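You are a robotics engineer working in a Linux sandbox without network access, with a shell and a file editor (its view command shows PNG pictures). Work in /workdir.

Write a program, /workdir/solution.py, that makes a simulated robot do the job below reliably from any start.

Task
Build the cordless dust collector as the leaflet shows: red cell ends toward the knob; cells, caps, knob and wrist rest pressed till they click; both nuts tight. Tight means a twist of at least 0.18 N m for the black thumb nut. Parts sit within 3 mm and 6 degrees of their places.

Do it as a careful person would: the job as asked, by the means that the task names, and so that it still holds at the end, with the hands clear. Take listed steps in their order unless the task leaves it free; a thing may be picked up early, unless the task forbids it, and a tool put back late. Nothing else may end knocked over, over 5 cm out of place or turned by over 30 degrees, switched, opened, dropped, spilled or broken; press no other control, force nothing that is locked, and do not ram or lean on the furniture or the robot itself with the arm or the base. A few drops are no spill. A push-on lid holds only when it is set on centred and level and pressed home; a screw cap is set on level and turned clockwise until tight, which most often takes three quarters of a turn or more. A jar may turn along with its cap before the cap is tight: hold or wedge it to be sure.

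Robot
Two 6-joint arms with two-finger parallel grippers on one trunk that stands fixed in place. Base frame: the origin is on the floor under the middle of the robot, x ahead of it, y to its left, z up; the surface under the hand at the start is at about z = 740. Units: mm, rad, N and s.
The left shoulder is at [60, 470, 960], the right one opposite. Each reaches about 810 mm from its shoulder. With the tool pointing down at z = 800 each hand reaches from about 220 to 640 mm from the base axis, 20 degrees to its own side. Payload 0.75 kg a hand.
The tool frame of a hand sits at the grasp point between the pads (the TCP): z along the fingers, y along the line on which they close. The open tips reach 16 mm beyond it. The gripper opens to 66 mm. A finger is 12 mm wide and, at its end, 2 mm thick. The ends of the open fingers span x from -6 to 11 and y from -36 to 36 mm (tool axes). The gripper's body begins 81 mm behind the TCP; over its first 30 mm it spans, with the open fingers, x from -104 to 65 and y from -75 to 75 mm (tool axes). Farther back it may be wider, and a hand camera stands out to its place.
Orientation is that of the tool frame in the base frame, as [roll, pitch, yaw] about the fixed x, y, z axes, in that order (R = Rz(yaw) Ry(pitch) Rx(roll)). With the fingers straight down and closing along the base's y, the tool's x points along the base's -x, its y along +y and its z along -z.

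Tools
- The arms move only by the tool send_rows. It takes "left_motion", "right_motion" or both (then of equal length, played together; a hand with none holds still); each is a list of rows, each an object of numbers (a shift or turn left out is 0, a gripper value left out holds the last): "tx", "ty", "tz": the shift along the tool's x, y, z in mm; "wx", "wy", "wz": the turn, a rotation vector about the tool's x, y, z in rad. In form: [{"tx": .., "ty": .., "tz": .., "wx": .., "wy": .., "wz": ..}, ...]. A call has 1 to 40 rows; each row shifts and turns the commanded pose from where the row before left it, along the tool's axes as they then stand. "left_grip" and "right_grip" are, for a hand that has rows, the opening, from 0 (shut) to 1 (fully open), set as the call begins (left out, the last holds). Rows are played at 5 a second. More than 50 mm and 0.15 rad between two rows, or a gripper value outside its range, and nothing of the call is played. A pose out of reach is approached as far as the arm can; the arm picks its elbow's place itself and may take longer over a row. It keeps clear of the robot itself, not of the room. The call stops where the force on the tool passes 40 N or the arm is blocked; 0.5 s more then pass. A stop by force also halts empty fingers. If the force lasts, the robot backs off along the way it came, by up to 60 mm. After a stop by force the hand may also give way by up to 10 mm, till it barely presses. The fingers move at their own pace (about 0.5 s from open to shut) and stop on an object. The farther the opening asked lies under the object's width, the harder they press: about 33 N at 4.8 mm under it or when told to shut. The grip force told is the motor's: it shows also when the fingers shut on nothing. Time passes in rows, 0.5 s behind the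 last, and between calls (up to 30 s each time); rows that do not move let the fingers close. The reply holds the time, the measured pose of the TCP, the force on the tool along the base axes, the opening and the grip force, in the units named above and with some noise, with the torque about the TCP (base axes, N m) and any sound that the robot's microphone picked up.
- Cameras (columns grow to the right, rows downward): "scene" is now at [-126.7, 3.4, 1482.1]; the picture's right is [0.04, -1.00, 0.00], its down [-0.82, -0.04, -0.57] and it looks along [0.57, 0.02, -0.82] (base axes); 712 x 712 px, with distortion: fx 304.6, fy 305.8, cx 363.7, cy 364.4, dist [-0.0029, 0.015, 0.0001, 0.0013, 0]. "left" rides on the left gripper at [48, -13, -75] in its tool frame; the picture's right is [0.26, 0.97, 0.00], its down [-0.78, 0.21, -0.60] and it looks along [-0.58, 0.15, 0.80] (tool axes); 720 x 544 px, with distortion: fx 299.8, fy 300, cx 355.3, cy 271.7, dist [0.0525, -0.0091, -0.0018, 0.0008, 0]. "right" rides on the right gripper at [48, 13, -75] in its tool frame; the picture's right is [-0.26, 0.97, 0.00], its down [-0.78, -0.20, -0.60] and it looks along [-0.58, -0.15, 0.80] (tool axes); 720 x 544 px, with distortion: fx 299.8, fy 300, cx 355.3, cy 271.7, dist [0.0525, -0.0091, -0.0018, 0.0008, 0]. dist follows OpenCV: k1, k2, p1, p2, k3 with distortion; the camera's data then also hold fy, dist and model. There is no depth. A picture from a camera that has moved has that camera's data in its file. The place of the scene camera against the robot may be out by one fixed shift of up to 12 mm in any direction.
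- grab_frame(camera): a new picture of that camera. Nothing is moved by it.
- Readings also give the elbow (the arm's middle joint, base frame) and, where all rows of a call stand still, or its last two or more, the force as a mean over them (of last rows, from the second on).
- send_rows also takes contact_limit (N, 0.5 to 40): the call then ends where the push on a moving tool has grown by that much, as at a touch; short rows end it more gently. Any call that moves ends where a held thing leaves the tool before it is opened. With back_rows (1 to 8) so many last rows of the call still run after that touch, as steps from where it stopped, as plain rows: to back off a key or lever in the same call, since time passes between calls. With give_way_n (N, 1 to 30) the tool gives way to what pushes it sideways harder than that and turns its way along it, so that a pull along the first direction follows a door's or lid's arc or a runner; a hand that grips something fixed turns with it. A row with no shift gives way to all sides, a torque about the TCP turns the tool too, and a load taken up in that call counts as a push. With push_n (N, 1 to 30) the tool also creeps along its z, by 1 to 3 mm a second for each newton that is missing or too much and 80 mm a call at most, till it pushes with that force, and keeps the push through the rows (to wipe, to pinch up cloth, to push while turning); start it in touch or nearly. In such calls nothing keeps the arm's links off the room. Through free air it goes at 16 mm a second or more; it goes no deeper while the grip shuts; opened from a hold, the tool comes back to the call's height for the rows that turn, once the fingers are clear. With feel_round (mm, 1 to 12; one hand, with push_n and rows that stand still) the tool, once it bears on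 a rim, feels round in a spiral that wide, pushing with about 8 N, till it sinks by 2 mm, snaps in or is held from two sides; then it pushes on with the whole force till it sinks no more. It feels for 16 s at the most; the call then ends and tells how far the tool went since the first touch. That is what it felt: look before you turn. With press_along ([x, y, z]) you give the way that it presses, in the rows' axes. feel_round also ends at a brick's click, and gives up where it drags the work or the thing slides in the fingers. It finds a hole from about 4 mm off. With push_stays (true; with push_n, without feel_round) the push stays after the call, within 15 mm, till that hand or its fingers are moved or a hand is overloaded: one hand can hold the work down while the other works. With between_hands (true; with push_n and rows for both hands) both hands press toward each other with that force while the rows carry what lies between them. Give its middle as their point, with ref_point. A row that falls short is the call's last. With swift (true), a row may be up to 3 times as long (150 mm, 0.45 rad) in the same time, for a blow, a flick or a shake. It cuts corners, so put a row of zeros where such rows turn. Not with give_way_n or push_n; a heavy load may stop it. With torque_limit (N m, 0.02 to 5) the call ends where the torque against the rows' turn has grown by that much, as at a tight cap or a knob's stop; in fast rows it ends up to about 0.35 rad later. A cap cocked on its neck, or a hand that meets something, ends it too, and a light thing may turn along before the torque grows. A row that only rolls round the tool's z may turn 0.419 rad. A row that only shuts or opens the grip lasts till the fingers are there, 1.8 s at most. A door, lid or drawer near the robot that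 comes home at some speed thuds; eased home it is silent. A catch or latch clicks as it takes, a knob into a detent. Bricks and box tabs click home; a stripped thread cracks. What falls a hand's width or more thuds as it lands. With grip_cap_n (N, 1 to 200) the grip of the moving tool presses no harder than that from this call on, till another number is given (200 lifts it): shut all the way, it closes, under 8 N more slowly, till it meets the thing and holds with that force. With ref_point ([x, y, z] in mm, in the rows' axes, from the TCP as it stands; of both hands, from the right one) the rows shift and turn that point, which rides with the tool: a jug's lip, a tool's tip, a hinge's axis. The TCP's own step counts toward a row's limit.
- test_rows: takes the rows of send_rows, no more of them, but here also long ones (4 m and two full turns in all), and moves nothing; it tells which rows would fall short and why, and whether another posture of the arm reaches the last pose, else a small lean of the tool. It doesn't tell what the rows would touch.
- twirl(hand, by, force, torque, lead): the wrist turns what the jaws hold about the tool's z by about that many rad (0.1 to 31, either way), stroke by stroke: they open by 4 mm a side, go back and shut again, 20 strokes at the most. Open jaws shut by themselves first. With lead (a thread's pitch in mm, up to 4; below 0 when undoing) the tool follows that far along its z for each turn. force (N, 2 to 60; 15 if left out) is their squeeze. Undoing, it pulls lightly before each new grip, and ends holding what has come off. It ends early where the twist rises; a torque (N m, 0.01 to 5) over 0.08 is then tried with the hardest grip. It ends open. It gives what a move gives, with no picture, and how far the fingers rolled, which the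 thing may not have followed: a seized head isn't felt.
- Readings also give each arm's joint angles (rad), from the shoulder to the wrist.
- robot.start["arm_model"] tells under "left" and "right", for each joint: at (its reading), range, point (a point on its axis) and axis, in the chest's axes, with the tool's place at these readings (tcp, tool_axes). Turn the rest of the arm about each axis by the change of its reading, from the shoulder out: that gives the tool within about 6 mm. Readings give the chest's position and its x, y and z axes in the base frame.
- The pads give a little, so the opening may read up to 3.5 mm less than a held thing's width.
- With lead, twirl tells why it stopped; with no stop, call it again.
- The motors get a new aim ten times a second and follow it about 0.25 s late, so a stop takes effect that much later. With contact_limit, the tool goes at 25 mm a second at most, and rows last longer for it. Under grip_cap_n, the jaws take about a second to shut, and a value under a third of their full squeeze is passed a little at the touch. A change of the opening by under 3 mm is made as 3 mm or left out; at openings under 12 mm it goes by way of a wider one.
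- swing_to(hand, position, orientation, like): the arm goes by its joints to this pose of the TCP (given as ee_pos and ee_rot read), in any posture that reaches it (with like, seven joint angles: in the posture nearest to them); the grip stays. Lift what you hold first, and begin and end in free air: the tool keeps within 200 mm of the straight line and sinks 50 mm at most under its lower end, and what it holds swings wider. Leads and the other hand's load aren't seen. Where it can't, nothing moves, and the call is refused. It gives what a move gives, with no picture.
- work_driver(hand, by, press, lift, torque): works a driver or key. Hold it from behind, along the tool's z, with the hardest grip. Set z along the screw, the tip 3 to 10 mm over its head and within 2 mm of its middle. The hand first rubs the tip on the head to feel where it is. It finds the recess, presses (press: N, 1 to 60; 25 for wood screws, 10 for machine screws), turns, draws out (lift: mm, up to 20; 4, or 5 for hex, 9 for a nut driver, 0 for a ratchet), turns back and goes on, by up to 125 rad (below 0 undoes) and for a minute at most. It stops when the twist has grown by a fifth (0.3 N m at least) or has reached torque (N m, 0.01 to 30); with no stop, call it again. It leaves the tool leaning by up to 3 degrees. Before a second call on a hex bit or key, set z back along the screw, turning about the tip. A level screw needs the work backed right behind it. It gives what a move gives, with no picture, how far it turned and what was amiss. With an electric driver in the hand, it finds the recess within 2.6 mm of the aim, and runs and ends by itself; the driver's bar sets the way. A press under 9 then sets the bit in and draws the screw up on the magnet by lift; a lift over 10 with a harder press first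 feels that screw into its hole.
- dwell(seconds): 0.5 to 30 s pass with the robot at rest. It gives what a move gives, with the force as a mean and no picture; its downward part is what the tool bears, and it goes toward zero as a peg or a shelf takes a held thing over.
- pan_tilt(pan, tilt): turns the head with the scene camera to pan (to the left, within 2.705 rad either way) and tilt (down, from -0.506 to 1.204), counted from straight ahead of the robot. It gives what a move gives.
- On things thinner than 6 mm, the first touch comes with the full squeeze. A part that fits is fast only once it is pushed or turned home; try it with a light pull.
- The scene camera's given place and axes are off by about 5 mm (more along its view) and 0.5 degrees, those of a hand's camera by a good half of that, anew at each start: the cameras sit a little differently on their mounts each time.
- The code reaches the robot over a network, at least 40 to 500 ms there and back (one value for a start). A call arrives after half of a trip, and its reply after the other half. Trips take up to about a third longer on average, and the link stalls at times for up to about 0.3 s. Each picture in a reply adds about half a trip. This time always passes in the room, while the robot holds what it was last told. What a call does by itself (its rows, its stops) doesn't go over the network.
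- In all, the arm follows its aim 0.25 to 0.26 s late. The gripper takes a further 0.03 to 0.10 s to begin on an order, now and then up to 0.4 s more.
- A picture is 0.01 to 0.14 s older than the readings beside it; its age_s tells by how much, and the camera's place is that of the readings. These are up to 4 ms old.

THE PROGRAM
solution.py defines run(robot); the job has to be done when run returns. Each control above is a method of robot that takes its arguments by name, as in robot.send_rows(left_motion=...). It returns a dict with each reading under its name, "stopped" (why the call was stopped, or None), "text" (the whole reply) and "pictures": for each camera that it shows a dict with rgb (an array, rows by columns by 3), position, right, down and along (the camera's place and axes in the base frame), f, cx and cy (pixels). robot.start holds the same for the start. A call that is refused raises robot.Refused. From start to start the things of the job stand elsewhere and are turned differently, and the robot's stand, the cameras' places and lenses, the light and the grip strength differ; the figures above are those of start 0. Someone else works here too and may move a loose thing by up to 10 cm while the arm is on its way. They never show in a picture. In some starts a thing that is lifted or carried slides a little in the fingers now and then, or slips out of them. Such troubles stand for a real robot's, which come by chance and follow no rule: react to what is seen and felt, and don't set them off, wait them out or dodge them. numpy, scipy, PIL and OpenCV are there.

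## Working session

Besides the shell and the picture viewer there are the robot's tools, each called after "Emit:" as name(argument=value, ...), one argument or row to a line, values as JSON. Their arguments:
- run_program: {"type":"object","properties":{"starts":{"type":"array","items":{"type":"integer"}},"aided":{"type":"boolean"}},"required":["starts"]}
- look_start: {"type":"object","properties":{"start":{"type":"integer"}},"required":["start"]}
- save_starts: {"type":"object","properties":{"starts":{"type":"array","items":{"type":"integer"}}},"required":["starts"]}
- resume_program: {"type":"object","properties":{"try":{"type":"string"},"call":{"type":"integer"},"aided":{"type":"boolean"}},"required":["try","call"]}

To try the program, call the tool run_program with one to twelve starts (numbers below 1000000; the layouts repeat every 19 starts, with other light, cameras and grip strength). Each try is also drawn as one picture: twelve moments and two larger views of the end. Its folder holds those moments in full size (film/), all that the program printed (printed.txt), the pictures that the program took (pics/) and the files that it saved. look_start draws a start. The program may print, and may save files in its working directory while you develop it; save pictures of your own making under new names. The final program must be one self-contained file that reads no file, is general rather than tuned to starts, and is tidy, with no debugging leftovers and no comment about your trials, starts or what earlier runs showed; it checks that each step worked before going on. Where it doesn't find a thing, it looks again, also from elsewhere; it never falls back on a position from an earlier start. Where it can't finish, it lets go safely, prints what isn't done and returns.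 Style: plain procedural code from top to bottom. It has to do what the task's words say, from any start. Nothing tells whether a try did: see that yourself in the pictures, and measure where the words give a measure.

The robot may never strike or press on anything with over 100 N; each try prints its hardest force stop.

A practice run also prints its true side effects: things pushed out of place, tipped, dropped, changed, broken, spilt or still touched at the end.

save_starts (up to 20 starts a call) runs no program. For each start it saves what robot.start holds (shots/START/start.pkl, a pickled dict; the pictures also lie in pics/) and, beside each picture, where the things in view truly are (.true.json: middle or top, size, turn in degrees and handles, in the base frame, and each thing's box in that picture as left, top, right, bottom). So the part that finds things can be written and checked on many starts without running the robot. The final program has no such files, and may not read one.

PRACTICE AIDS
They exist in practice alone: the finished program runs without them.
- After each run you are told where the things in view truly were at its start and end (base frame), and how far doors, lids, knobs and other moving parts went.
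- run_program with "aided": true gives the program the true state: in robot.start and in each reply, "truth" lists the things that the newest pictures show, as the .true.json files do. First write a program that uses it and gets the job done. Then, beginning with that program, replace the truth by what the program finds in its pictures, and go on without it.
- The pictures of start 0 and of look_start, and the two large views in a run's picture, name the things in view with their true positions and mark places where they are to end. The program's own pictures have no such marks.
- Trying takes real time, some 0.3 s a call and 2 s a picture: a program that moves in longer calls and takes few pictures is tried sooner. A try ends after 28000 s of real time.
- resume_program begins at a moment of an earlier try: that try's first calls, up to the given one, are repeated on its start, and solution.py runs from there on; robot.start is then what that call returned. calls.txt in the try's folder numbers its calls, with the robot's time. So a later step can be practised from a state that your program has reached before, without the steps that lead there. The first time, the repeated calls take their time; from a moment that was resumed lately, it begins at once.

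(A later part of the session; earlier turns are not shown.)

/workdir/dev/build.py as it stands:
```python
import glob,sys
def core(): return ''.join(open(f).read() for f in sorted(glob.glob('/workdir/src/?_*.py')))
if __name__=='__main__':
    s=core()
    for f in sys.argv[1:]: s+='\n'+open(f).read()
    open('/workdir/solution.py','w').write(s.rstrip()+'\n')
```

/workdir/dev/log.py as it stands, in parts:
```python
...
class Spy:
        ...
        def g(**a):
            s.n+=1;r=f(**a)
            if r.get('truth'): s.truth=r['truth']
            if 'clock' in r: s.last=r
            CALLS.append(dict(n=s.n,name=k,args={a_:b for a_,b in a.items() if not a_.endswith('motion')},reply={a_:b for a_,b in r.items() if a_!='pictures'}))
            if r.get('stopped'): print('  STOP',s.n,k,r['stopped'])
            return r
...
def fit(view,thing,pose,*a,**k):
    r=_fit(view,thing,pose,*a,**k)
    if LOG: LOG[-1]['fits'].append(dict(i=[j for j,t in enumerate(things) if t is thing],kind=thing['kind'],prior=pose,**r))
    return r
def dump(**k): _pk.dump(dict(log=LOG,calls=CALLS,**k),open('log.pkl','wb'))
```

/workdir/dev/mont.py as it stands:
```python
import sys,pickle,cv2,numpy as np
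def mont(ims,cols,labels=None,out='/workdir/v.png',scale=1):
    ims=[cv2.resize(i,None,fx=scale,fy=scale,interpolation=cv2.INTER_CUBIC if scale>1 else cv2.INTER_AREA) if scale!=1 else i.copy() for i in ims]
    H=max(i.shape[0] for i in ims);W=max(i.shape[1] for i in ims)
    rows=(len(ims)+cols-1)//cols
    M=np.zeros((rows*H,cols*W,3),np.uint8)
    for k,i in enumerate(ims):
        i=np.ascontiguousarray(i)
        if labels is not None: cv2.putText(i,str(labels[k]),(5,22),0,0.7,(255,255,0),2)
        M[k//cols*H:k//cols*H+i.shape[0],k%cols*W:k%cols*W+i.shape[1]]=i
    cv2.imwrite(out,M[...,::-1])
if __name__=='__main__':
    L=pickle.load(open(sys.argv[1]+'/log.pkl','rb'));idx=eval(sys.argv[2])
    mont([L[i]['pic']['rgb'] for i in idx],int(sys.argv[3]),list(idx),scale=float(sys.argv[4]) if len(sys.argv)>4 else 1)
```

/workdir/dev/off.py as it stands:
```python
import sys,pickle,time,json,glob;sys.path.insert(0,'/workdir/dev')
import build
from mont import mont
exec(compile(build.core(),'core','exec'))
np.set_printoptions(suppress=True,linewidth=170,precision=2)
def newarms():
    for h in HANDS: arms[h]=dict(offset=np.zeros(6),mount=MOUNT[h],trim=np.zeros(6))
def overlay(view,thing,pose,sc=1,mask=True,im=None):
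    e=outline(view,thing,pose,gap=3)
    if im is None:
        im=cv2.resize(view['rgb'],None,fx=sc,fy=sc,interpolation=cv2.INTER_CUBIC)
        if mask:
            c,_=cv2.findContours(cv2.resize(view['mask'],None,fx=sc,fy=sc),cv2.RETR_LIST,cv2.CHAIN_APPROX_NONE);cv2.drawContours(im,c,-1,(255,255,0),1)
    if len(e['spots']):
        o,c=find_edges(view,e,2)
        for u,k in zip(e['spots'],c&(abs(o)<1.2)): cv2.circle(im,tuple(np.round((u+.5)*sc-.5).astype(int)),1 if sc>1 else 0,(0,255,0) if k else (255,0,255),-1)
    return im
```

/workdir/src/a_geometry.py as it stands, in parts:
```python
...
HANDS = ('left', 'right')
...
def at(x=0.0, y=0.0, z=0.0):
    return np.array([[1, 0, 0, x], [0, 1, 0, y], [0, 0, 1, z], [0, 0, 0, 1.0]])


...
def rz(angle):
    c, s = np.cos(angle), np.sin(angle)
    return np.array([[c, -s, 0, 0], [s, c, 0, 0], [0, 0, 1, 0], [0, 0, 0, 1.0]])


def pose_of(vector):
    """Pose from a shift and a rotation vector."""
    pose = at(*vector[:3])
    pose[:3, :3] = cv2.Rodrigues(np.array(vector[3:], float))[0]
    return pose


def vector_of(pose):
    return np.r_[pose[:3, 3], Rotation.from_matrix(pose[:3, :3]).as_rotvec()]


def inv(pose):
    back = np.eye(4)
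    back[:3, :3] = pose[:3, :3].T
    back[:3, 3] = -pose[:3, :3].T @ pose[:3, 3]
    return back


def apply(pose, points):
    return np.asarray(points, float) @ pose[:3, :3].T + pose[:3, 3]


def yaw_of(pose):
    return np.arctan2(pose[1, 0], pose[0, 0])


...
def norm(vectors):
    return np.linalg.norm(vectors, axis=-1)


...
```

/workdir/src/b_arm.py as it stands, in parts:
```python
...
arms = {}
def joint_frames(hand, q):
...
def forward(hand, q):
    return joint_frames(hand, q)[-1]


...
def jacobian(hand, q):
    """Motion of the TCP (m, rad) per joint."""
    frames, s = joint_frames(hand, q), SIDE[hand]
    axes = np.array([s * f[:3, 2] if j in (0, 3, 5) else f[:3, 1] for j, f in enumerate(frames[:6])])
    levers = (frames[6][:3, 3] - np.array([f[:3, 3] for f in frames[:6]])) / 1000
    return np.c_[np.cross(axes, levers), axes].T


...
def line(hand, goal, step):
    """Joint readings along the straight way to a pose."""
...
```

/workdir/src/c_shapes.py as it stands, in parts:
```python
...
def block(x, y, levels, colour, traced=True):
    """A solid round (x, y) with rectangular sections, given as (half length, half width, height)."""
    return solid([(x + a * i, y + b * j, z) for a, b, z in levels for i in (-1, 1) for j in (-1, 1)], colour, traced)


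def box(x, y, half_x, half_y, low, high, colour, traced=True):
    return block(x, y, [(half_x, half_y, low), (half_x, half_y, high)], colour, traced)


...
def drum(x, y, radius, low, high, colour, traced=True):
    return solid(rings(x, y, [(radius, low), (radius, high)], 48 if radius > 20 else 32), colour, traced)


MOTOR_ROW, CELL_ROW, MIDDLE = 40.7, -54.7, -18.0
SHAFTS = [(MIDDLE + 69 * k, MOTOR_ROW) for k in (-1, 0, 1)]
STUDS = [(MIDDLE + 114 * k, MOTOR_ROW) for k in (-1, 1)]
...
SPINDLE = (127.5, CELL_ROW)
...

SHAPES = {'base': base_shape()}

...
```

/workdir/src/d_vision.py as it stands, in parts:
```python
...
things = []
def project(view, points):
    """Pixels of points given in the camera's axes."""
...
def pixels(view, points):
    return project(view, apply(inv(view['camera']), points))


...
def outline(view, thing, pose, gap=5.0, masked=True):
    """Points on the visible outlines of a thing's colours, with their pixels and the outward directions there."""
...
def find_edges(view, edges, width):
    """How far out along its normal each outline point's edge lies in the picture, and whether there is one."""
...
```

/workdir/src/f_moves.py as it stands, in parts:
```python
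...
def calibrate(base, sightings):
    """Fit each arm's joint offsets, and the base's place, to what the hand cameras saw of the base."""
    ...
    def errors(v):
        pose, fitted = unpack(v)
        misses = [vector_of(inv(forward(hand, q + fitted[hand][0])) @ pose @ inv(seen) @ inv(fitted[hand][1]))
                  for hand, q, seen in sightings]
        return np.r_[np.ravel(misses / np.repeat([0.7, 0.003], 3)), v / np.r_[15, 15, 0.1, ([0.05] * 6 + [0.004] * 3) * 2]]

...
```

Emit:
run_program(
  starts=[19],
  aided=true,
)

```text
start 19: the program ran to its end; ended at 640 s after 269 calls; force stops 0; side effects: none; picture: runs/008_start19/film.png
truly, at the start (base frame, mm): collector base middle [431.0, 62.0, 793.0], turned -88.0 degrees; fan rotor middle [539.0, -160.0, 753.0], turned -90.0 degrees; fan rotor middle [538.0, -248.0, 753.0], turned -90.0 degrees; fan rotor middle [538.0, -336.0, 753.0], turned -90.0 degrees; fan housing middle [543.0, 372.0, 780.0], turned -88.0 degrees; pleated filter middle [431.0, 368.0, 764.0], turned -88.0 degrees; collector grille middle [323.0, 365.0, 760.0], turned -88.0 degrees; rotor cap middle [464.0, -140.0, 751.0], turned -90.0 degrees; rotor cap middle [464.0, -183.0, 751.0], turned -90.0 degrees; rotor cap middle [463.0, -227.0, 751.0], turned -90.0 degrees; battery cell middle [392.0, -160.0, 757.0], turned -90.0 degrees; battery cell middle [392.0, -248.0, 757.0], turned -90.0 degrees; battery cell middle [459.0, -413.0, 749.0], turned 8.0 degrees; black thumb nut middle [366.0, -366.0, 751.0], turned -24.0 degrees; black thumb nut middle [463.0, -313.0, 751.0], turned -90.0 degrees; wrist rest middle [303.0, -247.0, 767.0], turned -90.0 degrees
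truly, at the end (base frame, mm): collector base middle [431.0, 62.0, 793.0], turned -88.0 degrees; fan rotor middle [539.0, -160.0, 753.0], turned -90.0 degrees; fan rotor middle [538.0, -248.0, 753.0], turned -90.0 degrees; fan rotor middle [538.0, -336.0, 753.0], turned -90.0 degrees; fan housing middle [543.0, 372.0, 780.0], turned -88.0 degrees; pleated filter middle [431.0, 368.0, 764.0], turned -88.0 degrees; collector grille middle [323.0, 365.0, 760.0], turned -88.0 degrees; rotor cap middle [464.0, -140.0, 751.0], turned -90.0 degrees; rotor cap middle [464.0, -183.0, 751.0], turned -90.0 degrees; rotor cap middle [463.0, -227.0, 751.0], turned -90.0 degrees; battery cell middle [392.0, -160.0, 757.0], turned -90.0 degrees; battery cell middle [392.0, -248.0, 757.0], turned -90.0 degrees; battery cell middle [459.0, -413.0, 749.0], turned 8.0 degrees; black thumb nut middle [366.0, -366.0, 751.0], turned -24.0 degrees; black thumb nut middle [463.0, -313.0, 751.0], turned -90.0 degrees; wrist rest middle [303.0, -247.0, 767.0], turned -90.0 degrees
639.6
```

```bash
cd /workdir/dev; sed -i 's/STIFFNESS = .*/STIFFNESS = np.array([43, 265, 227, 10, 37, 10.4])/' ../src/b_arm.py; cat >> off.py <<'E'
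def load(run):
    d=pickle.load(open(glob.glob(f'/workdir/runs/{run}*/log.pkl')[0],'rb'));return d
def restore(l):
    v=dict(l['view']);v['rgb']=cv2.imdecode(v['rgb'],-1);v['mask']=cv2.imdecode(v['mask'],-1);v['smooth']=cv2.GaussianBlur(v['rgb'].astype(np.float32),(0,0),0.6)
    arms.clear();arms.update(pickle.loads(pickle.dumps(l['arms'])));things[:]=pickle.loads(pickle.dumps(l['things']));return v
E
cat > t4.py <<'E'
from off import *
d=load('008');L=d['log'];A=L[-1]['arms'];B0=L[-1]['things'][0]['pose'];print(date if 0 else '',[np.degrees(A[h]['offset']) for h in HANDS])
for h in HANDS:
    O=[l for l in L if 'way' in l and l['view']['hand']==h and l['fits'][0]['share']>.7 and l['fits'][0]['count']>100];print(h,len(O))
    Q=np.array([l['view']['q'] for l in O]);M=[inv(l['view']['camera'])@l['fits'][0]['pose'] for l in O];Wy=np.array([l['way'] for l in O])
    def grav(q):
        fr=joint_frames(h,q);J=jacobian(h,q);tip=fr[6];com=apply(tip,[-10,0,-110]);F=np.array([0,0,-8.]);tau=J.T@np.r_[F,np.cross((com-tip[:3,3])/1000,F)]
        tau[1]+=8*((fr[3][:3,3]+fr[2][:3,3])/2-fr[0][:3,3])[:2]@fr[1][:2,0]/1000+8*(fr[2][:2,3]-fr[0][:2,3])@fr[1][:2,0]/2000;tau[2]+=8*(fr[3][:2,3]-fr[2][:2,3])@fr[1][:2,0]/2000
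        return tau
    G=np.array([grav(q) for q in Q]);print('grav sd',G.std(0))
    terms=dict(way=lambda i:Wy[i],grav=lambda i:G[i],gsign=lambda i:np.tanh(G[i]/.1),scale=lambda i:Q[i]-Q.mean(0),sin=lambda i:np.sin(Q[i]),cos=lambda i:np.cos(Q[i]))
    for use in([],['way'],['grav'],['gsign'],['scale'],['sin','cos'],['mountp'],['grav','gsign','sin','cos','mountp']):
        tt=[u for u in use if u!='mountp']
        def f(x):
            B=at(*x[:3])@B0@rz(x[3]/1000);m=at(*x[13:16]*('mountp' in use))@pose_of(np.r_[0,0,0,x[10:13]/1000])@A[h]['mount'];r=[]
            for i,q in enumerate(Q):
                dq=x[4:10]+sum(x[16+6*k:22+6*k]*terms[u](i) for k,u in enumerate(tt))
                r.append(vector_of(inv(forward(h,q+dq/1000))@B@inv(M[i])@inv(m))*[1,1,1,200,200,200])
            return np.r_[np.ravel(r),x/np.r_[10,10,2,50,[100]*6,[10]*3,[5]*3,[30]*6*len(tt)]]
        r=least_squares(f,np.zeros(16+6*len(tt)));e=r.fun[:6*len(Q)].reshape(-1,6)/[1,1,1,3.49,3.49,3.49]
        print(use,'rms',e.std(0),'B',r.x[:4].round(1),'m',r.x[10:16].round(1),*[r.x[16+6*k:22+6*k].round(1) for k in range(len(tt))])
E
python3 t4.py
```

```text
 [array([ 1.06, -0.41,  0.23, -2.54,  0.47, -0.88]), array([ 1.05, -0.46,  0.37, -2.2 ,  0.16, -1.39])]
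left 22
grav sd [0.   1.3  0.15 0.05 0.13 0.02]
[] rms [1.65 1.18 1.1  0.39 0.53 0.16] B [-0.1  0.4 -6.3  2.4] m [0.3 2.4 0.1 0.  0.  0. ]
['way'] rms [1.48 1.29 1.12 0.38 0.54 0.16] B [-0.4  0.7 -6.2  1.7] m [ 0.5  2.4  0.1  0.  -0.  -0. ] [ 1.1  0.3 -0.4  0.1 -0.9  0.3]
['grav'] rms [1.72 1.1  0.97 0.36 0.51 0.17] B [-1.5  1.8 -0.4  4.1] m [ 0.2  2.4  0.1 -0.   0.  -0. ] [  0.    3.  -11.2 -20.4  14.5  21.6]
['gsign'] rms [1.68 1.14 1.11 0.39 0.53 0.14] B [-0.2  0.5 -6.3  2.5] m [ 0.2  3.4  0.1 -0.   0.   0. ] [-0.  -0.1  1.5 -4.5  0.2 15.1]
['scale'] rms [1.22 1.05 0.91 0.38 0.51 0.19] B [-2.5  3.3  0.2 -0.1] m [ 0.2  2.7  0.1 -0.  -0.  -0. ] [28.6 15.9  2.1 -2.7 -1.3  0.2]
['sin', 'cos'] rms [1.22 1.02 0.88 0.38 0.49 0.19] B [-3.1  3.7 -0.3 -0.7] m [ 0.1  2.6  0.1 -0.  -0.   0. ] [ 27.9  16.5 -14.1  -2.7  -4.2   0.5] [-14.8   5.1  -0.3  -3.9   2.4   0.4]
['mountp'] rms [1.66 1.25 1.07 0.39 0.54 0.16] B [-0.1  0.4 -4.6  2.2] m [ 0.3  2.4  0.1 -0.4  0.4 -2.1]
['grav', 'gsign', 'sin', 'cos', 'mountp'] rms [1.29 0.89 0.88 0.32 0.48 0.18] B [-4.1  4.5 -0.8  1.8] m [ 0.1  0.2  0.1 -0.5  0.5  6.1] [-0.   7.4 -9.3  3.2 37.   1. ] [ 0.  -7.3  6.6  1.8  0.2  9. ] [ 30.1 -13.2 -12.1   1.3  -1.1  -1.7] [-12.7   3.9  -1.7  -4.2  -3.2   0. ]
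right 21
grav sd [0.   0.67 0.13 0.05 0.11 0.02]
[] rms [0.81 1.2  1.07 0.44 0.32 0.1 ] B [ 0.3 -1.2  0.1 11. ] m [-1.1 -4.6 -0.4  0.   0.   0. ]
['way'] rms [0.78 1.15 0.96 0.45 0.32 0.1 ] B [ 0.3 -1.2 -0.1 11.2] m [-1.3 -4.9 -0.4  0.  -0.  -0. ] [-0.3 -0.8 -0.1  0.6 -0.5  0.1]
['grav'] rms [0.82 1.27 1.08 0.41 0.31 0.1 ] B [ 0.2 -1.4  1.  11.1] m [-0.9 -5.4 -0.4  0.   0.   0. ] [-0.   0.8 -3.5 10.  12.9 -1.8]
['gsign'] rms [0.79 1.25 1.08 0.42 0.32 0.1 ] B [ 0.3 -1.2  0.2 11. ] m [-1.  -5.4 -0.4 -0.  -0.   0. ] [-0.  -0.8  0.9  1.6  8.3 -1.2]
['scale'] rms [0.77 1.14 1.12 0.42 0.3  0.12] B [-0.7 -2.8  0.9 12.8] m [-1.1 -4.6 -0.4 -0.  -0.   0. ] [11.2 -6.3 -9.8 13.6 -3.3 -0.1]
['sin', 'cos'] rms [0.77 1.14 1.11 0.42 0.3  0.11] B [-0.8 -2.8  1.  13.1] m [-1.2 -4.6 -0.4  0.   0.   0. ] [13.4  0.7 -5.3 14.3 -2.  -0.6] [-5.2 11.3  9.3 -3.5  3.2 -1. ]
['mountp'] rms [0.82 1.03 1.08 0.44 0.32 0.1 ] B [ 0.6 -0.5 -1.3  9. ] m [-1.  -4.5 -0.4  0.5 -0.   3.7]
['grav', 'gsign', 'sin', 'cos', 'mountp'] rms [0.8  0.94 1.07 0.38 0.29 0.12] B [-0.4 -2.1  0.1 11.4] m [-1.  -5.8 -0.4  0.5  0.2  7.3] [-0.   0.7 -3.4  0.4 25.2  0.1] [ 0.  -3.7  2.6  1.1  5.9  1. ] [13.9  3.4  0.7 -3.1 -1.7 -0.7] [-9.9  9.4 11.6 -2.8  1.  -1.2]
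```

```bash
cd /workdir/dev; cat > t5.py <<'E'
from off import *
d=load('008');L=d['log'];A=L[-1]['arms'];B0=L[-1]['things'][0]['pose']
for h in HANDS[:1]:
    O=[l for l in L if 'way' in l and l['view']['hand']==h]
    for l in O:
        f=l['fits'][0];v=restore(l);e=vector_of(inv(B0)@f['pose'])*[1,1,1,57.3,57.3,57.3]
        f2=fit(v,things[0],f['pose'],[15,15,15,.1,.1,.1],(4,3,2,2));e2=vector_of(inv(B0)@f2['pose'])*[1,1,1,57.3,57.3,57.3]
        print(l['view']['q'].round(1),round(f['share'],2),f['count'],e.round(1),e2[3:].round(1),(np.sqrt(np.diag(np.linalg.inv(f['firmness'])))[3:]*57).round(2))
E
python3 t5.py
```

```text
[ 0.9  0.8  1.   0.1  1.4 -2.6] 0.85 257 [-1.2  0.1  0.6 -0.8  0.7 -0. ] [-0.8  0.7 -0. ] [0.23 0.1  0.04]
[ 0.8  0.6  1.3  0.   1.2 -2.7] 0.83 375 [-1.1 -1.2  0.1  0.1 -0.3  0.1] [-0.1 -0.3  0.1] [0.13 0.07 0.04]
[ 0.7  0.7  1.   0.   1.4 -1.1] 0.86 313 [ 0.6 -1.3 -0.1 -0.1  0.   0.1] [-0.1 -0.   0.1] [0.15 0.08 0.04]
[0.8 0.6 1.3 0.1 1.1 2.8] 0.85 351 [-0.5 -0.1 -0.3 -0.   0.  -0.1] [-0.1  0.  -0.1] [0.16 0.1  0.03]
[0.9 0.4 1.6 0.  0.7 1.3] 0.9 328 [ 1.   0.5  0.5 -0.1 -0.6 -0.4] [-0.1 -0.6 -0.4] [0.11 0.09 0.04]
[ 1.   0.5  1.4  0.   0.9 -1. ] 0.81 177 [ 0.1  0.3 -1.3  0.3 -0.9 -0. ] [ 0.3 -0.8 -0. ] [0.14 0.2  0.09]
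[ 1.   0.9  0.7  0.   1.5 -2.3] 0.89 248 [-1.5  0.6  3.5  0.1 -0.6  0. ] [ 0.4 -0.6  0. ] [0.31 0.09 0.05]
[ 0.7  0.2  2.  -0.   0.6 -0.3] 0.82 311 [ 3.   0.2 -1.2 -0.2  0.  -0.2] [-0.1  0.  -0.2] [0.1  0.09 0.05]
[0.8 0.3 1.9 0.1 0.6 0.5] 0.87 388 [ 2.  -0.2 -0.7 -0.2 -0.1 -0.3] [-0.2 -0.1 -0.3] [0.07 0.06 0.03]
[0.8 0.1 2.  0.1 0.6 2.3] 0.9 304 [ 1.3 -0.  -1.3  0.3  0.5 -0. ] [ 0.3  0.5 -0. ] [0.14 0.18 0.06]
[0.8 0.7 1.  0.  1.4 2.5] 0.87 302 [-0.6 -1.2  0.3 -0.4 -0.3  0.2] [-0.5 -0.4  0.2] [0.19 0.16 0.05]
[0.9 0.7 1.1 0.  1.2 1.2] 0.83 312 [-0.2 -0.   1.6 -0.4 -0.8 -0.2] [-0.4 -0.8 -0.2] [0.14 0.09 0.04]
[0.8 0.9 0.7 0.  1.3 2.1] 0.88 320 [-1.3 -0.4  2.  -0.   0.2 -0.1] [-0.3  0.4 -0. ] [0.14 0.09 0.04]
[ 0.9  0.6  1.3  0.1  0.9 -1.5] 0.84 199 [-0.7 -0.5 -0.4 -0.  -0.7  0.1] [ 0.1 -0.8  0.2] [0.16 0.18 0.07]
[ 0.9  0.2  1.8  0.   0.7 -2.5] 0.87 271 [-0.2  0.4 -1.6 -0.3 -0.4 -0. ] [-0.3 -0.4 -0. ] [0.2  0.1  0.04]
[0.6 0.3 1.7 0.1 1.  2.3] 0.87 222 [ 1.1 -1.3 -2.  -0.6  1.6 -0.2] [-0.5  1.8 -0.2] [0.24 0.28 0.07]
[0.8 0.2 1.8 0.  0.8 0.3] 0.82 234 [ 1.1 -1.1 -1.2 -0.2  0.2 -0. ] [-0.1 -0.3 -0.2] [0.11 0.12 0.06]
[0.8 0.5 1.3 0.1 1.3 0.3] 0.83 350 [ 0.5 -0.7 -0.2  0.1  0.   0.1] [0.1 0.  0.1] [0.1  0.09 0.04]
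[0.7 0.5 1.4 0.  1.1 2.5] 0.79 264 [ 0.3 -0.6 -0.5 -0.  -0.1 -0. ] [-0.1 -0.2  0. ] [0.2  0.16 0.04]
[ 0.8  0.1  2.1  0.   0.7 -2.5] 0.84 300 [ 0.4  0.1 -1.8 -0.2  0.6  0. ] [-0.2  0.6  0. ] [0.15 0.11 0.04]
[0.7 0.3 1.8 0.1 0.9 0.9] 0.87 237 [ 1.2 -2.   0.1 -0.7  0.4 -0. ] [-0.7  0.4 -0. ] [0.13 0.08 0.04]
[ 0.9  0.9  0.5  0.1  1.6 -0.3] 0.83 202 [-1.1 -0.   1.6 -0.2 -1.2 -0.2] [-0.2 -1.3 -0.3] [0.18 0.16 0.06]
```

```bash
cd /workdir/dev; cat > t6.py <<'E'
from off import *
d=load('008');L=d['log'];O=[l for l in L if 'way' in l and l['view']['hand']=='left'];ims=[]
for i in(0,15,21,5):
    l=O[i];v=restore(l);f=l['fits'][0];e=outline(v,things[0],f['pose'],gap=6);o,c=find_edges(v,e,3);im=v['rgb'].copy()
    for u,n,a,k in zip(e['spots'],e['normal'],o,c):
        cv2.line(im,tuple(np.round(u).astype(int)),tuple(np.round(u+n*a*12*k).astype(int)),(0,200,0) if a>0 else (255,0,0),1)
        if not k: cv2.circle(im,tuple(np.round(u).astype(int)),1,(0,0,255),-1)
    ims.append(im);print(v['f'],v['fy'],v['cx'],v['cy'],v['dist'],v['age_s'])
mont(ims,2)
E
python3 t6.py
```

```text
299.8 300.0 355.3 271.7 [ 0.05 -0.01 -0.    0.    0.  ] 0.022
299.8 300.0 355.3 271.7 [ 0.05 -0.01 -0.    0.    0.  ] 0.047
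299.8 300.0 355.3 271.7 [ 0.05 -0.01 -0.    0.    0.  ] 0.032
299.8 300.0 355.3 271.7 [ 0.05 -0.01 -0.    0.    0.  ] 0.029
```

View /workdir/v.png

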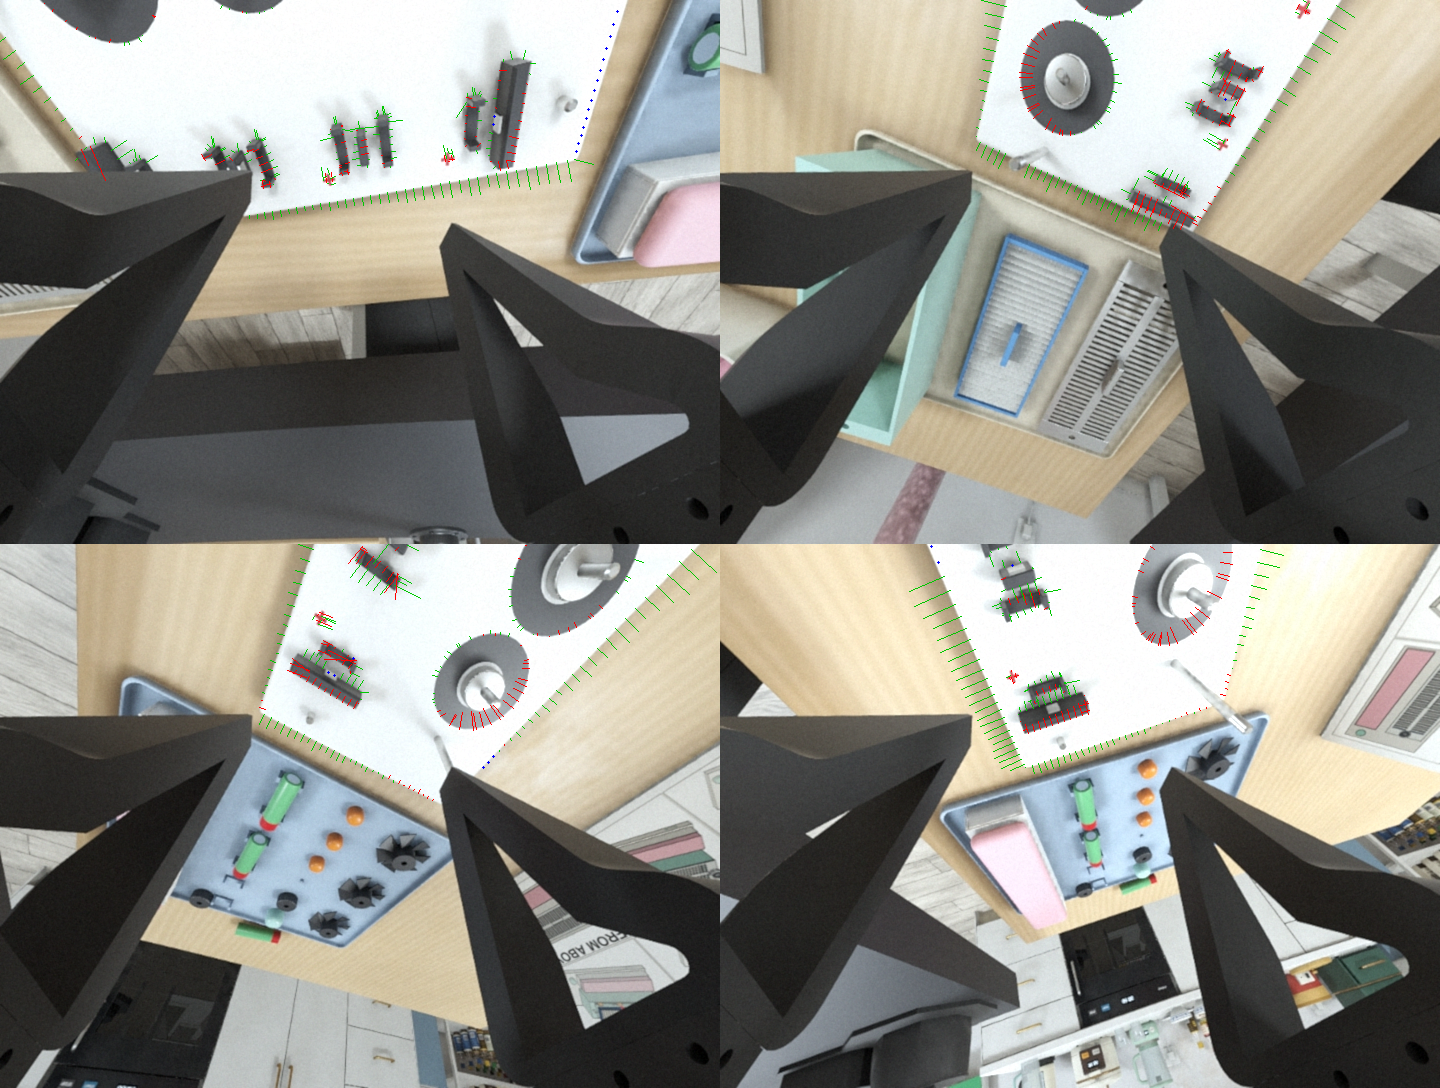

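```bash
cd /workdir/dev; cat > adj.py <<'E'
from off import *
def adjust(kind,model,G,fixed,obs,widths=(4,3,2,2),doubt=(15,15,15,.1,.1,.1),verbose=True):
    """obs: list of dict(view,things,thing,pose,prior)"""
    keys=[k for k in G if k not in fixed];G=dict(G);doubt=np.array(doubt,float)
    for w in widths:
      for it in range(2):
        S=SHAPES[kind]=model(G);S2=[model({**G,k:G[k]+.05}) for k in keys];n=len(keys);H=np.eye(n+6*len(obs))*1e-9;g=np.zeros(len(H));H[:n,:n]+=np.eye(n)*.5;R=[];N=0
        for i,o in enumerate(obs):
            things[:]=o['things'];v=o['view'];e=outline(v,o['thing'],o['pose'],gap=3);sl=slice(n+6*i,n+6*i+6);db=np.array(o.get('doubt',doubt),float)
            H[sl,sl]+=np.diag(db**-2);g[sl]+=vector_of(inv(o['prior'])@o['pose'])/db**2
            if len(e['points'])<5: continue
            off,c=find_edges(v,e,w);P=e['points'];nm=e['normal'];tc=inv(v['camera'])@o['pose']
            f=lambda X:(project(v,apply(tc,X))*nm).sum(-1)
            J=np.array([(f(P+.01*a)-f(P))/.01 for a in np.eye(3)]+[(f(P+1e-4*np.cross(a,P))-f(P))/1e-4 for a in np.eye(3)]).T
            m=J[:,:3]/norm(J[:,:3])[:,None]
            pi=np.argmin([abs((P@p['planes'][:,:3].T+p['planes'][:,3]).max(1))+9*(e['colour']!=p['colour'])+9*(not p['traced']) for p in S],0)
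            A=np.zeros((len(P),n))
            for j in set(pi):
                k=pi==j;h0=(m[k]@S[j]['points'].T).max(1)
                for a,s2 in enumerate(S2): A[k,a]=((m[k]@s2[j]['points'].T).max(1)-h0)/.05*norm(J[k,:3])
            wt=c/(1+(off/(.25*w))**2)/.8**2;X=np.c_[A,J];ix=np.r_[:n,sl];H[np.ix_(ix,ix)]+=X.T@(X*wt[:,None]);g[ix]+=X.T@(wt*-off);R+=list(off[c]);N+=len(c)
        x=-np.linalg.solve(H,g)
        for a,k in enumerate(keys):G[k]+=x[a]
        for i,o in enumerate(obs):o['pose']=o['pose']@pose_of(x[n+6*i:n+6*i+6])
    SHAPES[kind]=model(G);sd=np.sqrt(np.diag(np.linalg.inv(H)));R=np.abs(R)
    if verbose: print(kind,'n',N,'med',np.median(R).round(2),'share',((R<1.2).sum()/N).round(2),', '.join(f'{k}={G[k]:.2f}({sd[a]:.2f})' for a,k in enumerate(keys)))
    return G
def crop(o,size=200,sc=2,centre=(0,0,0)):
    things[:]=o['things'];v=o['view'];im=overlay(v,o['thing'],o['pose'],sc,mask=False);u=pixels(v,apply(o['pose'],centre))*sc
    return cv2.getRectSubPix(im,(size*sc,size*sc),(float(round(u[0])),float(round(u[1]))))
E
cat > t7.py <<'E'
from adj import *
d=load('008');L=d['log'];obs=[]
for l in L:
    if 'way' in l and l['fits'][0]['count']>150: v=restore(l);obs.append(dict(view=v,things=list(things),thing=things[0],pose=l['fits'][0]['pose'],prior=l['fits'][0]['pose'],l=l))
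def model(g):
    b=g['b'];shape=[block(0,0,[(g['hx'],g['hy'],-g['th']),(g['hx'],g['hy'],-b),(g['hx']-b*.3,g['hy']-b*.3,-.3*b),(g['hx']-b,g['hy']-b,0)],'white'),drum(*SPINDLE,2.9,0,10,'steel',False)]
    for k in(-1,0,1):
        x,y=g['mx']+g['mp']*k,g['my'];shape+=[drum(x,y,g['r'],0,g['dz'],'dark'),drum(x,y,15.2,0,1,'steel',False),drum(x,y,13,0,12,'steel',False),drum(x,y,3,0,37,'steel',False)]
        x,y=g['cx']+g['cp']*k,g['cy'];shape+=[box(x+g['px'],g['py'],g['pa'],g['pb'],0,.1,'red'),box(x+g['px'],g['py'],g['pb'],g['pa'],0,.1,'red')]
        for c in(x-g['cd'],x+g['cd']):
            shape+=[box(c,y,g['cw'],g['co'],0,g['cf'],'dark')]+[box(c,y+s*(g['co']+g['ci'])/2,g['cw'],(g['co']-g['ci'])/2,0,g['ch'],'dark') for s in(-1,1)]
    for k in(-1,1): shape+=[box(g['cx']+g['cp']/2*k,y,g['dw'],g['dy'],0,g['dh'],'dark'),box(g['cx']+g['wd']*k,y,g['wt'],g['ww'],0,g['wh'],'dark')]
    return shape+[drum(x,y,3,0,87,'steel',False) for x,y in STUDS]
G=dict(hx=145,hy=90,th=20,b=1.5,mx=-18,mp=69,my=40.7,r=31.2,dz=.2,cx=-18,cp=75,cy=-54.7,px=12.25,py=-74,pa=4,pb=1,cd=24.4,cw=2.9,co=12.36,ci=9.73,cf=3.7,ch=13.3,dw=2.34,dy=7.7,dh=17.9,wd=115.9,wt=3.8,ww=24.5,wh=16.9)
G=adjust('base',model,G,['mp','cp','mx','my','dz'],obs)
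for o in obs: o['l']['fits'][0]['pose']=o['pose']
pickle.dump(d,open('../runs/008_start19/log.pkl','wb'))
E
python3 t7.py; python3 t4.py
```

```text
base n 21373 med 0.15 share 0.97 hx=146.87(0.05), hy=91.20(0.04), th=14.26(0.58), b=3.20(0.09), r=31.13(0.01), cx=-18.09(0.02), cy=-54.62(0.02), px=12.19(0.03), py=-73.88(0.03), pa=3.92(0.03), pb=1.08(0.02), cd=24.35(0.01), cw=2.87(0.01), co=12.40(0.01), ci=9.74(0.02), cf=3.65(0.06), ch=13.06(0.07), dw=2.27(0.02), dy=7.74(0.03), dh=17.91(0.13), wd=115.99(0.02), wt=3.94(0.02), ww=24.46(0.02), wh=16.04(0.07)
 [array([ 1.06, -0.41,  0.23, -2.54,  0.47, -0.88]), array([ 1.05, -0.46,  0.37, -2.2 ,  0.16, -1.39])]
left 22
grav sd [0.   1.3  0.15 0.05 0.13 0.02]
[] rms [0.62 0.62 0.65 0.12 0.14 0.08] B [ 0.6 -0.3 -5.5  2.1] m [-2.6 -4.6  0.1  0.   0.   0. ]
['way'] rms [0.55 0.6  0.64 0.12 0.14 0.08] B [ 0.4 -0.2 -5.3  1.9] m [-2.6 -4.6  0.1  0.   0.  -0. ] [ 0.5  0.5 -0.3  0.1 -0.1  0.2]
['grav'] rms [0.65 0.6  0.36 0.12 0.15 0.08] B [ 0.   0.2 -0.5  2.4] m [-2.6 -6.1  0.1  0.  -0.   0. ] [-0.   2.3 -8.3 11.6 26.4  1. ]
['gsign'] rms [0.63 0.62 0.63 0.12 0.17 0.07] B [ 0.9 -0.7 -5.2  1.7] m [-2.5 -5.6  0.1 -0.   0.  -0. ] [ 0.  -0.1  1.   1.8  3.4 -0.5]
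['scale'] rms [0.37 0.34 0.27 0.11 0.14 0.08] B [ 0.4 -0.1 -0.4  1.3] m [-2.6 -4.6  0.1  0.  -0.  -0. ] [10.  18.  10.   3.4  0.8 -0. ]
['sin', 'cos'] rms [0.38 0.32 0.24 0.1  0.12 0.08] B [ 0.1  0.1 -0.1  0.8] m [-2.7 -4.8  0.1  0.  -0.   0. ] [ 13.5  21.5   2.    3.2 -17.8   0. ] [-2.1  0.9 -9.3 -3.8 -9.8  0.4]
['mountp'] rms [0.63 0.7  0.5  0.11 0.14 0.08] B [ 1.1 -0.8 -2.5  0.8] m [-2.6 -4.6  0.1  0.8 -0.  -3.7]
['grav', 'gsign', 'sin', 'cos', 'mountp'] rms [0.34 0.23 0.24 0.09 0.12 0.09] B [ 0.4 -0.1 -0.1  0.2] m [-2.6 -4.5  0.2  1.  -0.  -0.4] [ 0.   2.4 -2.2 -0.9  8.   0.3] [ 0.  -2.   1.1 -1.3 -0.7  2.8] [12.1  3.9  1.8 -4.9 -6.7 -0.3] [-8.3 -3.9 -9.  -3.4 -7.6  0.3]
right 21
grav sd [0.   0.67 0.13 0.05 0.11 0.02]
[] rms [0.49 0.41 0.46 0.08 0.11 0.05] B [ 0.9 -0.4 -1.4 11.2] m [ 1.7 -7.8 -0.4  0.   0.   0. ]
['way'] rms [0.5  0.41 0.45 0.1  0.09 0.06] B [ 0.9 -0.5 -1.5 11.5] m [ 1.7 -8.2 -0.4 -0.   0.   0. ] [-0.2 -0.1  0.2  1.3 -0.4  0.5]
['grav'] rms [0.44 0.54 0.32 0.1  0.13 0.07] B [ 0.7 -0.7 -0.2 11.2] m [ 2.1 -9.8 -0.4  0.   0.  -0. ] [  0.    1.   -2.9  36.1  18.7 -10.1]
['gsign'] rms [0.47 0.56 0.46 0.11 0.14 0.06] B [ 0.8 -0.4 -1.3 10.9] m [  2.  -10.2  -0.4  -0.    0.    0. ] [ 0.  -0.4  0.4  6.3 15.8 -6.1]
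['scale'] rms [0.48 0.49 0.22 0.09 0.09 0.05] B [ 1.3  0.2  0.  11.2] m [ 1.8 -8.6 -0.4 -0.  -0.   0. ] [-2.5 11.7  7.8 29.1 -3.8 -0.2]
['sin', 'cos'] rms [0.47 0.48 0.24 0.09 0.09 0.04] B [ 1.2  0.2  0.  11.3] m [ 1.9 -8.6 -0.4 -0.   0.  -0. ] [ 2.4 11.5  0.6 29.4 -7.  -0.5] [ 4.4 -4.  -8.3 -4.5  1.5 -0.5]
['mountp'] rms [0.38 0.37 0.44 0.08 0.11 0.05] B [ 1.  -0.1 -1.5 10.2] m [ 1.7 -7.8 -0.3  1.2  0.3 -0.2]
['grav', 'gsign', 'sin', 'cos', 'mountp'] rms [0.23 0.22 0.21 0.08 0.1  0.05] B [ 1.4  0.3 -0.  11.6] m [ 1.5 -7.4 -0.4  1.4  0.4  0.4] [ 0.   1.5 -2.3 -1.   1.8  0.2] [ 0.  -1.2 -0.1 -1.5 -3.1  2.2] [ 7.2  3.6  5.1  0.4 -0.2 -0.7] [-7.9 -4.  -5.2 -3.3  0.1 -0.9]
```

```bash
cd /workdir/dev; python3 - <<'E'
s=open('t7.py').read()
s=s.replace("drum(*SPINDLE,2.9,0,10,'steel',False)","drum(g['sx'],g['sy'],g['sr'],0,g['sh'],'steel',ST)").replace("drum(x,y,15.2,0,1,'steel',False),drum(x,y,13,0,12,'steel',False),drum(x,y,3,0,37,'steel',False)","drum(x,y,g['fr'],0,g['fh'],'steel',ST),drum(x,y,g['or'],0,g['oh'],'steel',ST),drum(x,y,g['ar'],0,g['ah'],'grey',ST)")
s=s.replace("[drum(x,y,3,0,87,'steel',False) for x,y in STUDS]","[drum(g['tx']+k*g['td'],g['ty'],g['tr'],0,g['tz'],'grey',ST) for k in(-1,1)]")
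a=s.index("G=adjust");b=s.index("for o in obs: o['l']")
s=s[:a]+"""G.update(hx=146.9,hy=91.2,b=3.2,sx=127.5,sy=-54.7,sr=2.9,sh=10,fr=15.2,fh=1,oh=12,ar=3,ah=37,tx=-18,td=114,ty=40.7,tr=3,tz=87);G['or']=13
G={k:v/1.0135 for k,v in G.items()};G.update(mp=68,cp=74,mx=-18,my=40,th=20)
for o in obs:
    c=o['view']['camera'][:3,3];o['pose']=o['pose'].copy();o['pose'][:3,3]=c+(o['pose'][:3,3]-c)/1.0135;o['prior']=o['pose']
K2='sx sy sr sh fr fh or oh ar ah tx td ty tr tz'.split()
ST=False;G=adjust('base',model,G,['mp','cp','dz','hx','hy','th']+K2,obs)
ST=True;o2=[{**o,'prior':o['pose'],'doubt':[.01]*3+[1e-4]*3} for o in obs];G=adjust('base',model,G,[k for k in G if k not in K2],o2,(3,2,2,2))
mont([crop(o2[i],200,2,c) for i,c in((1,(95,40,50)),(2,(95,40,50)),(8,(-130,40,50)),(4,(-18,40,20)),(21,(95,40,50)),(0,(125,-54,0)),(5,(110,0,0)),(10,(-18,40,20)))],4)
"""+s[b:]
open('t7b.py','w').write(s)
E
python3 t7b.py; sed -i "s/\['way'\],\['grav'\],\['gsign'\],\['scale'\],\['sin','cos'\],\['mountp'\],.*\]):/['grav'],['scale'],['mountp']):/" t4.py; python3 t4.py
```

```text
base n 21329 med 0.14 share 0.97 b=3.38(0.05), mx=-18.05(0.03), my=40.00(0.02), r=30.69(0.01), cx=-18.08(0.03), cy=-53.95(0.02), px=12.03(0.03), py=-72.95(0.03), pa=3.85(0.03), pb=1.06(0.02), cd=24.02(0.01), cw=2.84(0.01), co=12.23(0.01), ci=9.60(0.02), cf=3.52(0.06), ch=12.84(0.07), dw=2.24(0.02), dy=7.64(0.03), dh=17.57(0.13), wd=114.40(0.02), wt=3.89(0.02), ww=24.13(0.02), wh=15.78(0.07)
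base n 28456 med 0.15 share 0.95 sx=125.79(0.07), sy=-53.93(0.05), sr=2.97(0.04), sh=9.58(0.20), fr=15.12(0.01), fh=0.91(0.12), oh=11.30(0.08), ar=2.86(0.02), ah=35.74(0.08), tx=-18.03(0.02), td=112.46(0.02), ty=39.95(0.02), tr=2.90(0.01), tz=85.86(0.09), or=12.90(0.03)
 [array([ 1.06, -0.41,  0.23, -2.54,  0.47, -0.88]), array([ 1.05, -0.46,  0.37, -2.2 ,  0.16, -1.39])]
left 22
grav sd [0.   1.3  0.15 0.05 0.13 0.02]
[] rms [0.33 0.28 0.27 0.1  0.14 0.07] B [ 1.6 -1.4 -1.   1.1] m [-2.7 -4.4  0.1  0.   0.   0. ]
['grav'] rms [0.33 0.23 0.21 0.09 0.13 0.07] B [ 1.3 -1.1  0.6  1.1] m [-2.7 -5.1  0.1 -0.  -0.   0. ] [-0.   0.6  0.9  4.7  9.3  1. ]
['scale'] rms [0.32 0.27 0.21 0.1  0.13 0.07] B [ 1.1 -0.9  0.4  1.6] m [-2.7 -4.5  0.1  0.  -0.   0. ] [-1.   2.1 -1.2 -0.7 -2.8  0.2]
['mountp'] rms [0.31 0.26 0.24 0.1  0.14 0.07] B [ 1.8 -1.6  0.1  0.7] m [-2.7 -4.4  0.2  0.3  0.1 -1.4]
right 21
grav sd [0.   0.67 0.13 0.05 0.11 0.02]
[] rms [0.32 0.26 0.16 0.06 0.09 0.04] B [ 0.9 -0.5 -0.  12. ] m [ 1.9 -7.6 -0.4  0.   0.   0. ]
['grav'] rms [0.26 0.25 0.14 0.07 0.1  0.05] B [ 0.8 -0.6  0.4 12.2] m [ 2.2 -9.  -0.4 -0.  -0.  -0. ] [ 0.   0.2  1.  24.6 11.  -6.9]
['scale'] rms [0.33 0.27 0.14 0.07 0.08 0.04] B [ 0.9 -0.3  0.3 10.9] m [ 2.1 -8.  -0.3 -0.   0.  -0. ] [-9.8  1.6  0.1 12.7 -4.7 -0. ]
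['mountp'] rms [0.26 0.17 0.15 0.07 0.09 0.04] B [ 0.9 -0.4  0.2 12. ] m [ 1.9 -7.6 -0.4  0.7  0.3 -1. ]
```

View /workdir/v.png

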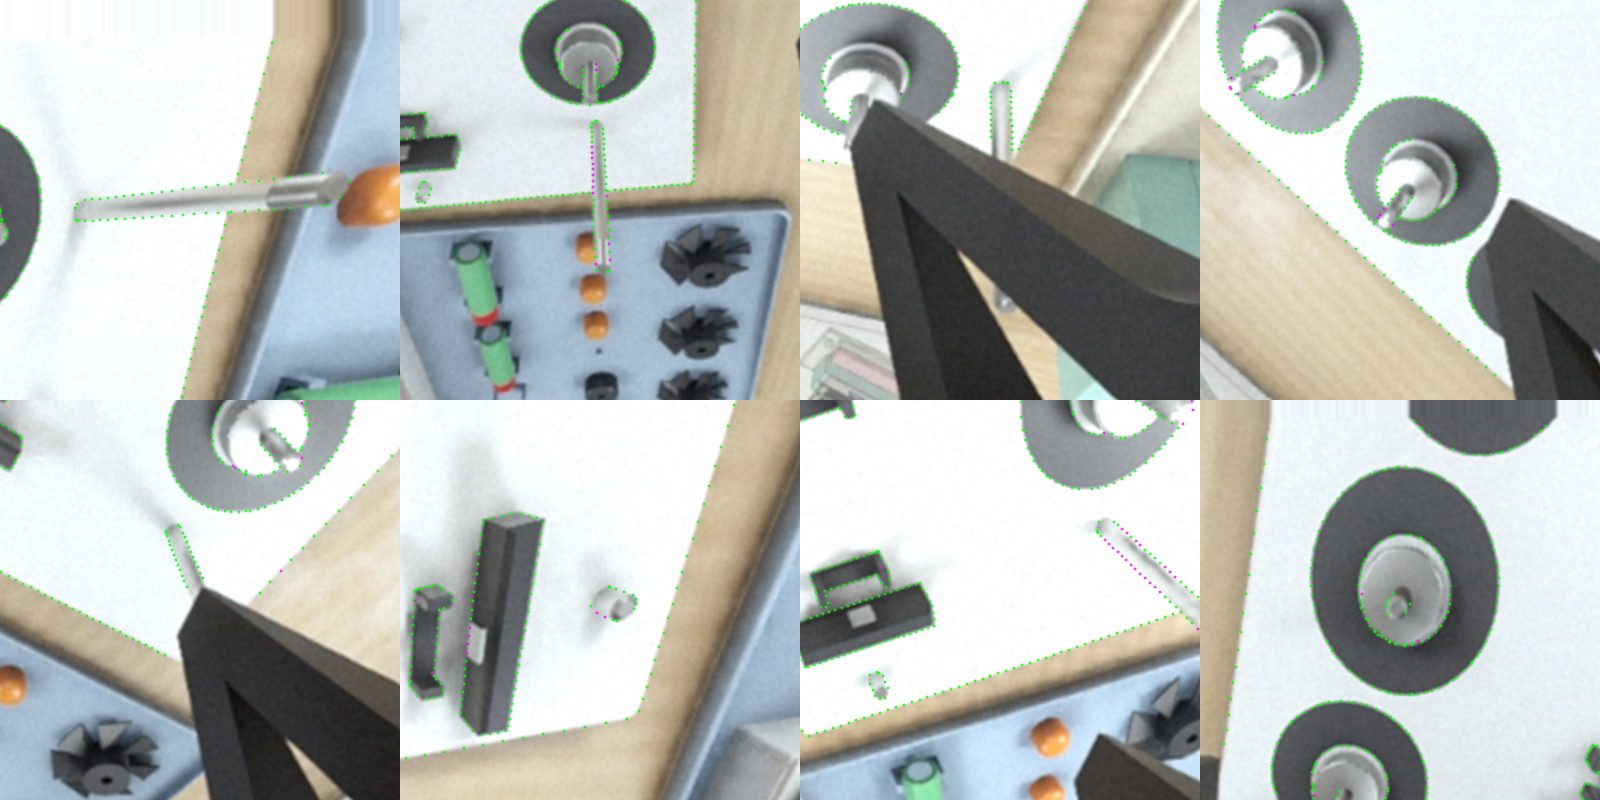

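```bash
cd /workdir/dev; python3 - <<'E'
p='/workdir/src/c_shapes.py';s=open(p).read()
a=s.index("MOTOR_ROW, CELL_ROW");b=s.index("SHAPES = {")
s=s[:a]+'''MOTOR_ROW, CELL_ROW, MIDDLE = 40.0, -54.0, -18.0
SHAFTS = [(MIDDLE + 68 * k, MOTOR_ROW) for k in (-1, 0, 1)]
STUDS = [(MIDDLE + 112.5 * k, MOTOR_ROW) for k in (-1, 1)]
BAYS = [(MIDDLE + 74 * k, CELL_ROW) for k in (-1, 0, 1)]
SPINDLE = (126.0, CELL_ROW)
PLATE = 20.0


def base_shape():
    """The origin is the middle of the plate's top, x points to the knob and y to the motors."""
    shape = [block(0, 0, [(145, 90, -PLATE), (145, 90, -3.4), (144, 89, -1), (141.6, 86.6, 0)], 'white'),
             drum(*SPINDLE, 3, 0, 10, 'steel', False)]
    for x, y in SHAFTS:
        shape += [drum(x, y, 30.7, 0, 0.2, 'dark'), drum(x, y, 15.1, 0, 0.9, 'steel'),
                  drum(x, y, 13, 0, 11.5, 'grey', False), drum(x, y, 3, 0, 36, 'grey', False)]
    for x, y in BAYS:
        shape += [box(x + 12, -73, 3.85, 1.05, 0, 0.1, 'red'), box(x + 12, -73, 1.05, 3.85, 0, 0.1, 'red')]
        for clip in (x - 24, x + 24):
            shape += [box(clip, y, 2.85, 12.23, 0, 3.5, 'dark')]
            shape += [box(clip, y + side, 2.85, 1.31, 0, 12.85, 'dark') for side in (-10.92, 10.92)]
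    for k in (-1, 1):
        shape += [box(MIDDLE + 37 * k, CELL_ROW, 2.25, 7.65, 0, 17.6, 'dark'),
                  box(MIDDLE + 114.4 * k, CELL_ROW, 3.9, 24.13, 0, 15.8, 'dark')]
    return shape + [drum(x, y, 2.9, 0, 86, 'steel') for x, y in STUDS]


'''+s[b:]
open(p,'w').write(s)
p='/workdir/src/f_moves.py';s=open(p).read();s=s.replace("[0.004] * 3","[0.007] * 3").replace("np.repeat([0.7, 0.003], 3)","np.repeat([0.5, 0.0025], 3)");open(p,'w').write(s)
E
cat > t8.py <<'E'
from adj import *
d=load('008');L=d['log'];S=[]
for l in L:
    if l['fits']:
        v=restore(l);f=fit(v,things[0],l['fits'][0]['pose'],[15,15,15,.1,.1,.1],(6,4,3,2))
        if f['count']>150: S.append((v['hand'],v['q'],inv(v['camera'])@f['pose']))
restore(L[-1]);B=things[0]
for n,sub in(('5',S[:10]),('all',S)):
    restore(L[-1]);B=things[0];r=calibrate(B,sub);print(n,r.std(0)*np.repeat([.5,.143],3),B['pose'][:3,3],np.degrees(yaw_of(B['pose'])),[np.degrees(arms[h]['offset']) for h in HANDS])
    e=np.array([vector_of(inv(forward(h,q+arms[h]['offset']))@B['pose']@inv(m)@inv(arms[h]['mount'])) for h,q,m in S]);print('  on all',np.sqrt((e**2).mean(0))*[1,1,1,57,57,57])
A=pickle.loads(pickle.dumps(arms));V=[]
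for l in L:
    if not l['fits'] and l['view']['hand']:
        v=restore(l);h=v['hand'];v['camera']=forward(h,v['q']+A[h]['offset'])@A[h]['mount'];v.pop('smooth');V.append(v)
pickle.dump(V,open('V19.pkl','wb'));print(len(V))
ims=[]
for i,p in [(i,(538,-248,755)) for i in range(5)]+[(i,(464,-183,751)) for i in range(5,10)]+[(i,(463,-335,752)) for i in range(10,15)]+[(i,(392,-248,755)) for i in range(15,20)]:
    u=pixels(V[i],np.array(p,float));ims.append(cv2.resize(cv2.getRectSubPix(V[i]['rgb'],(180,180) if not 5<=i<10 else (90,90),tuple(map(float,u.round()))),(320,320),interpolation=cv2.INTER_CUBIC))
mont(ims,5,range(20))
E
python3 t8.py
```

```text
5 [0.42 0.23 0.3  0.12 0.14 0.13] [430.33  62.96 760.  ] -88.28356594354773 [array([ 0.92,  0.03,  0.08, -2.52, -0.03, -0.81]), array([ 0.99,  0.18, -0.36, -2.46,  0.37, -1.52])]
  on all [0.66 0.35 0.32 0.11 0.14 0.07]
all [0.39 0.32 0.32 0.1  0.12 0.08] [430.43  62.93 760.  ] -88.23409182025152 [array([ 0.95,  0.06,  0.03, -2.59, -0.04, -0.73]), array([ 0.96,  0.2 , -0.39, -2.42,  0.42, -1.62])]
  on all [0.63 0.36 0.32 0.1  0.12 0.07]
40
```

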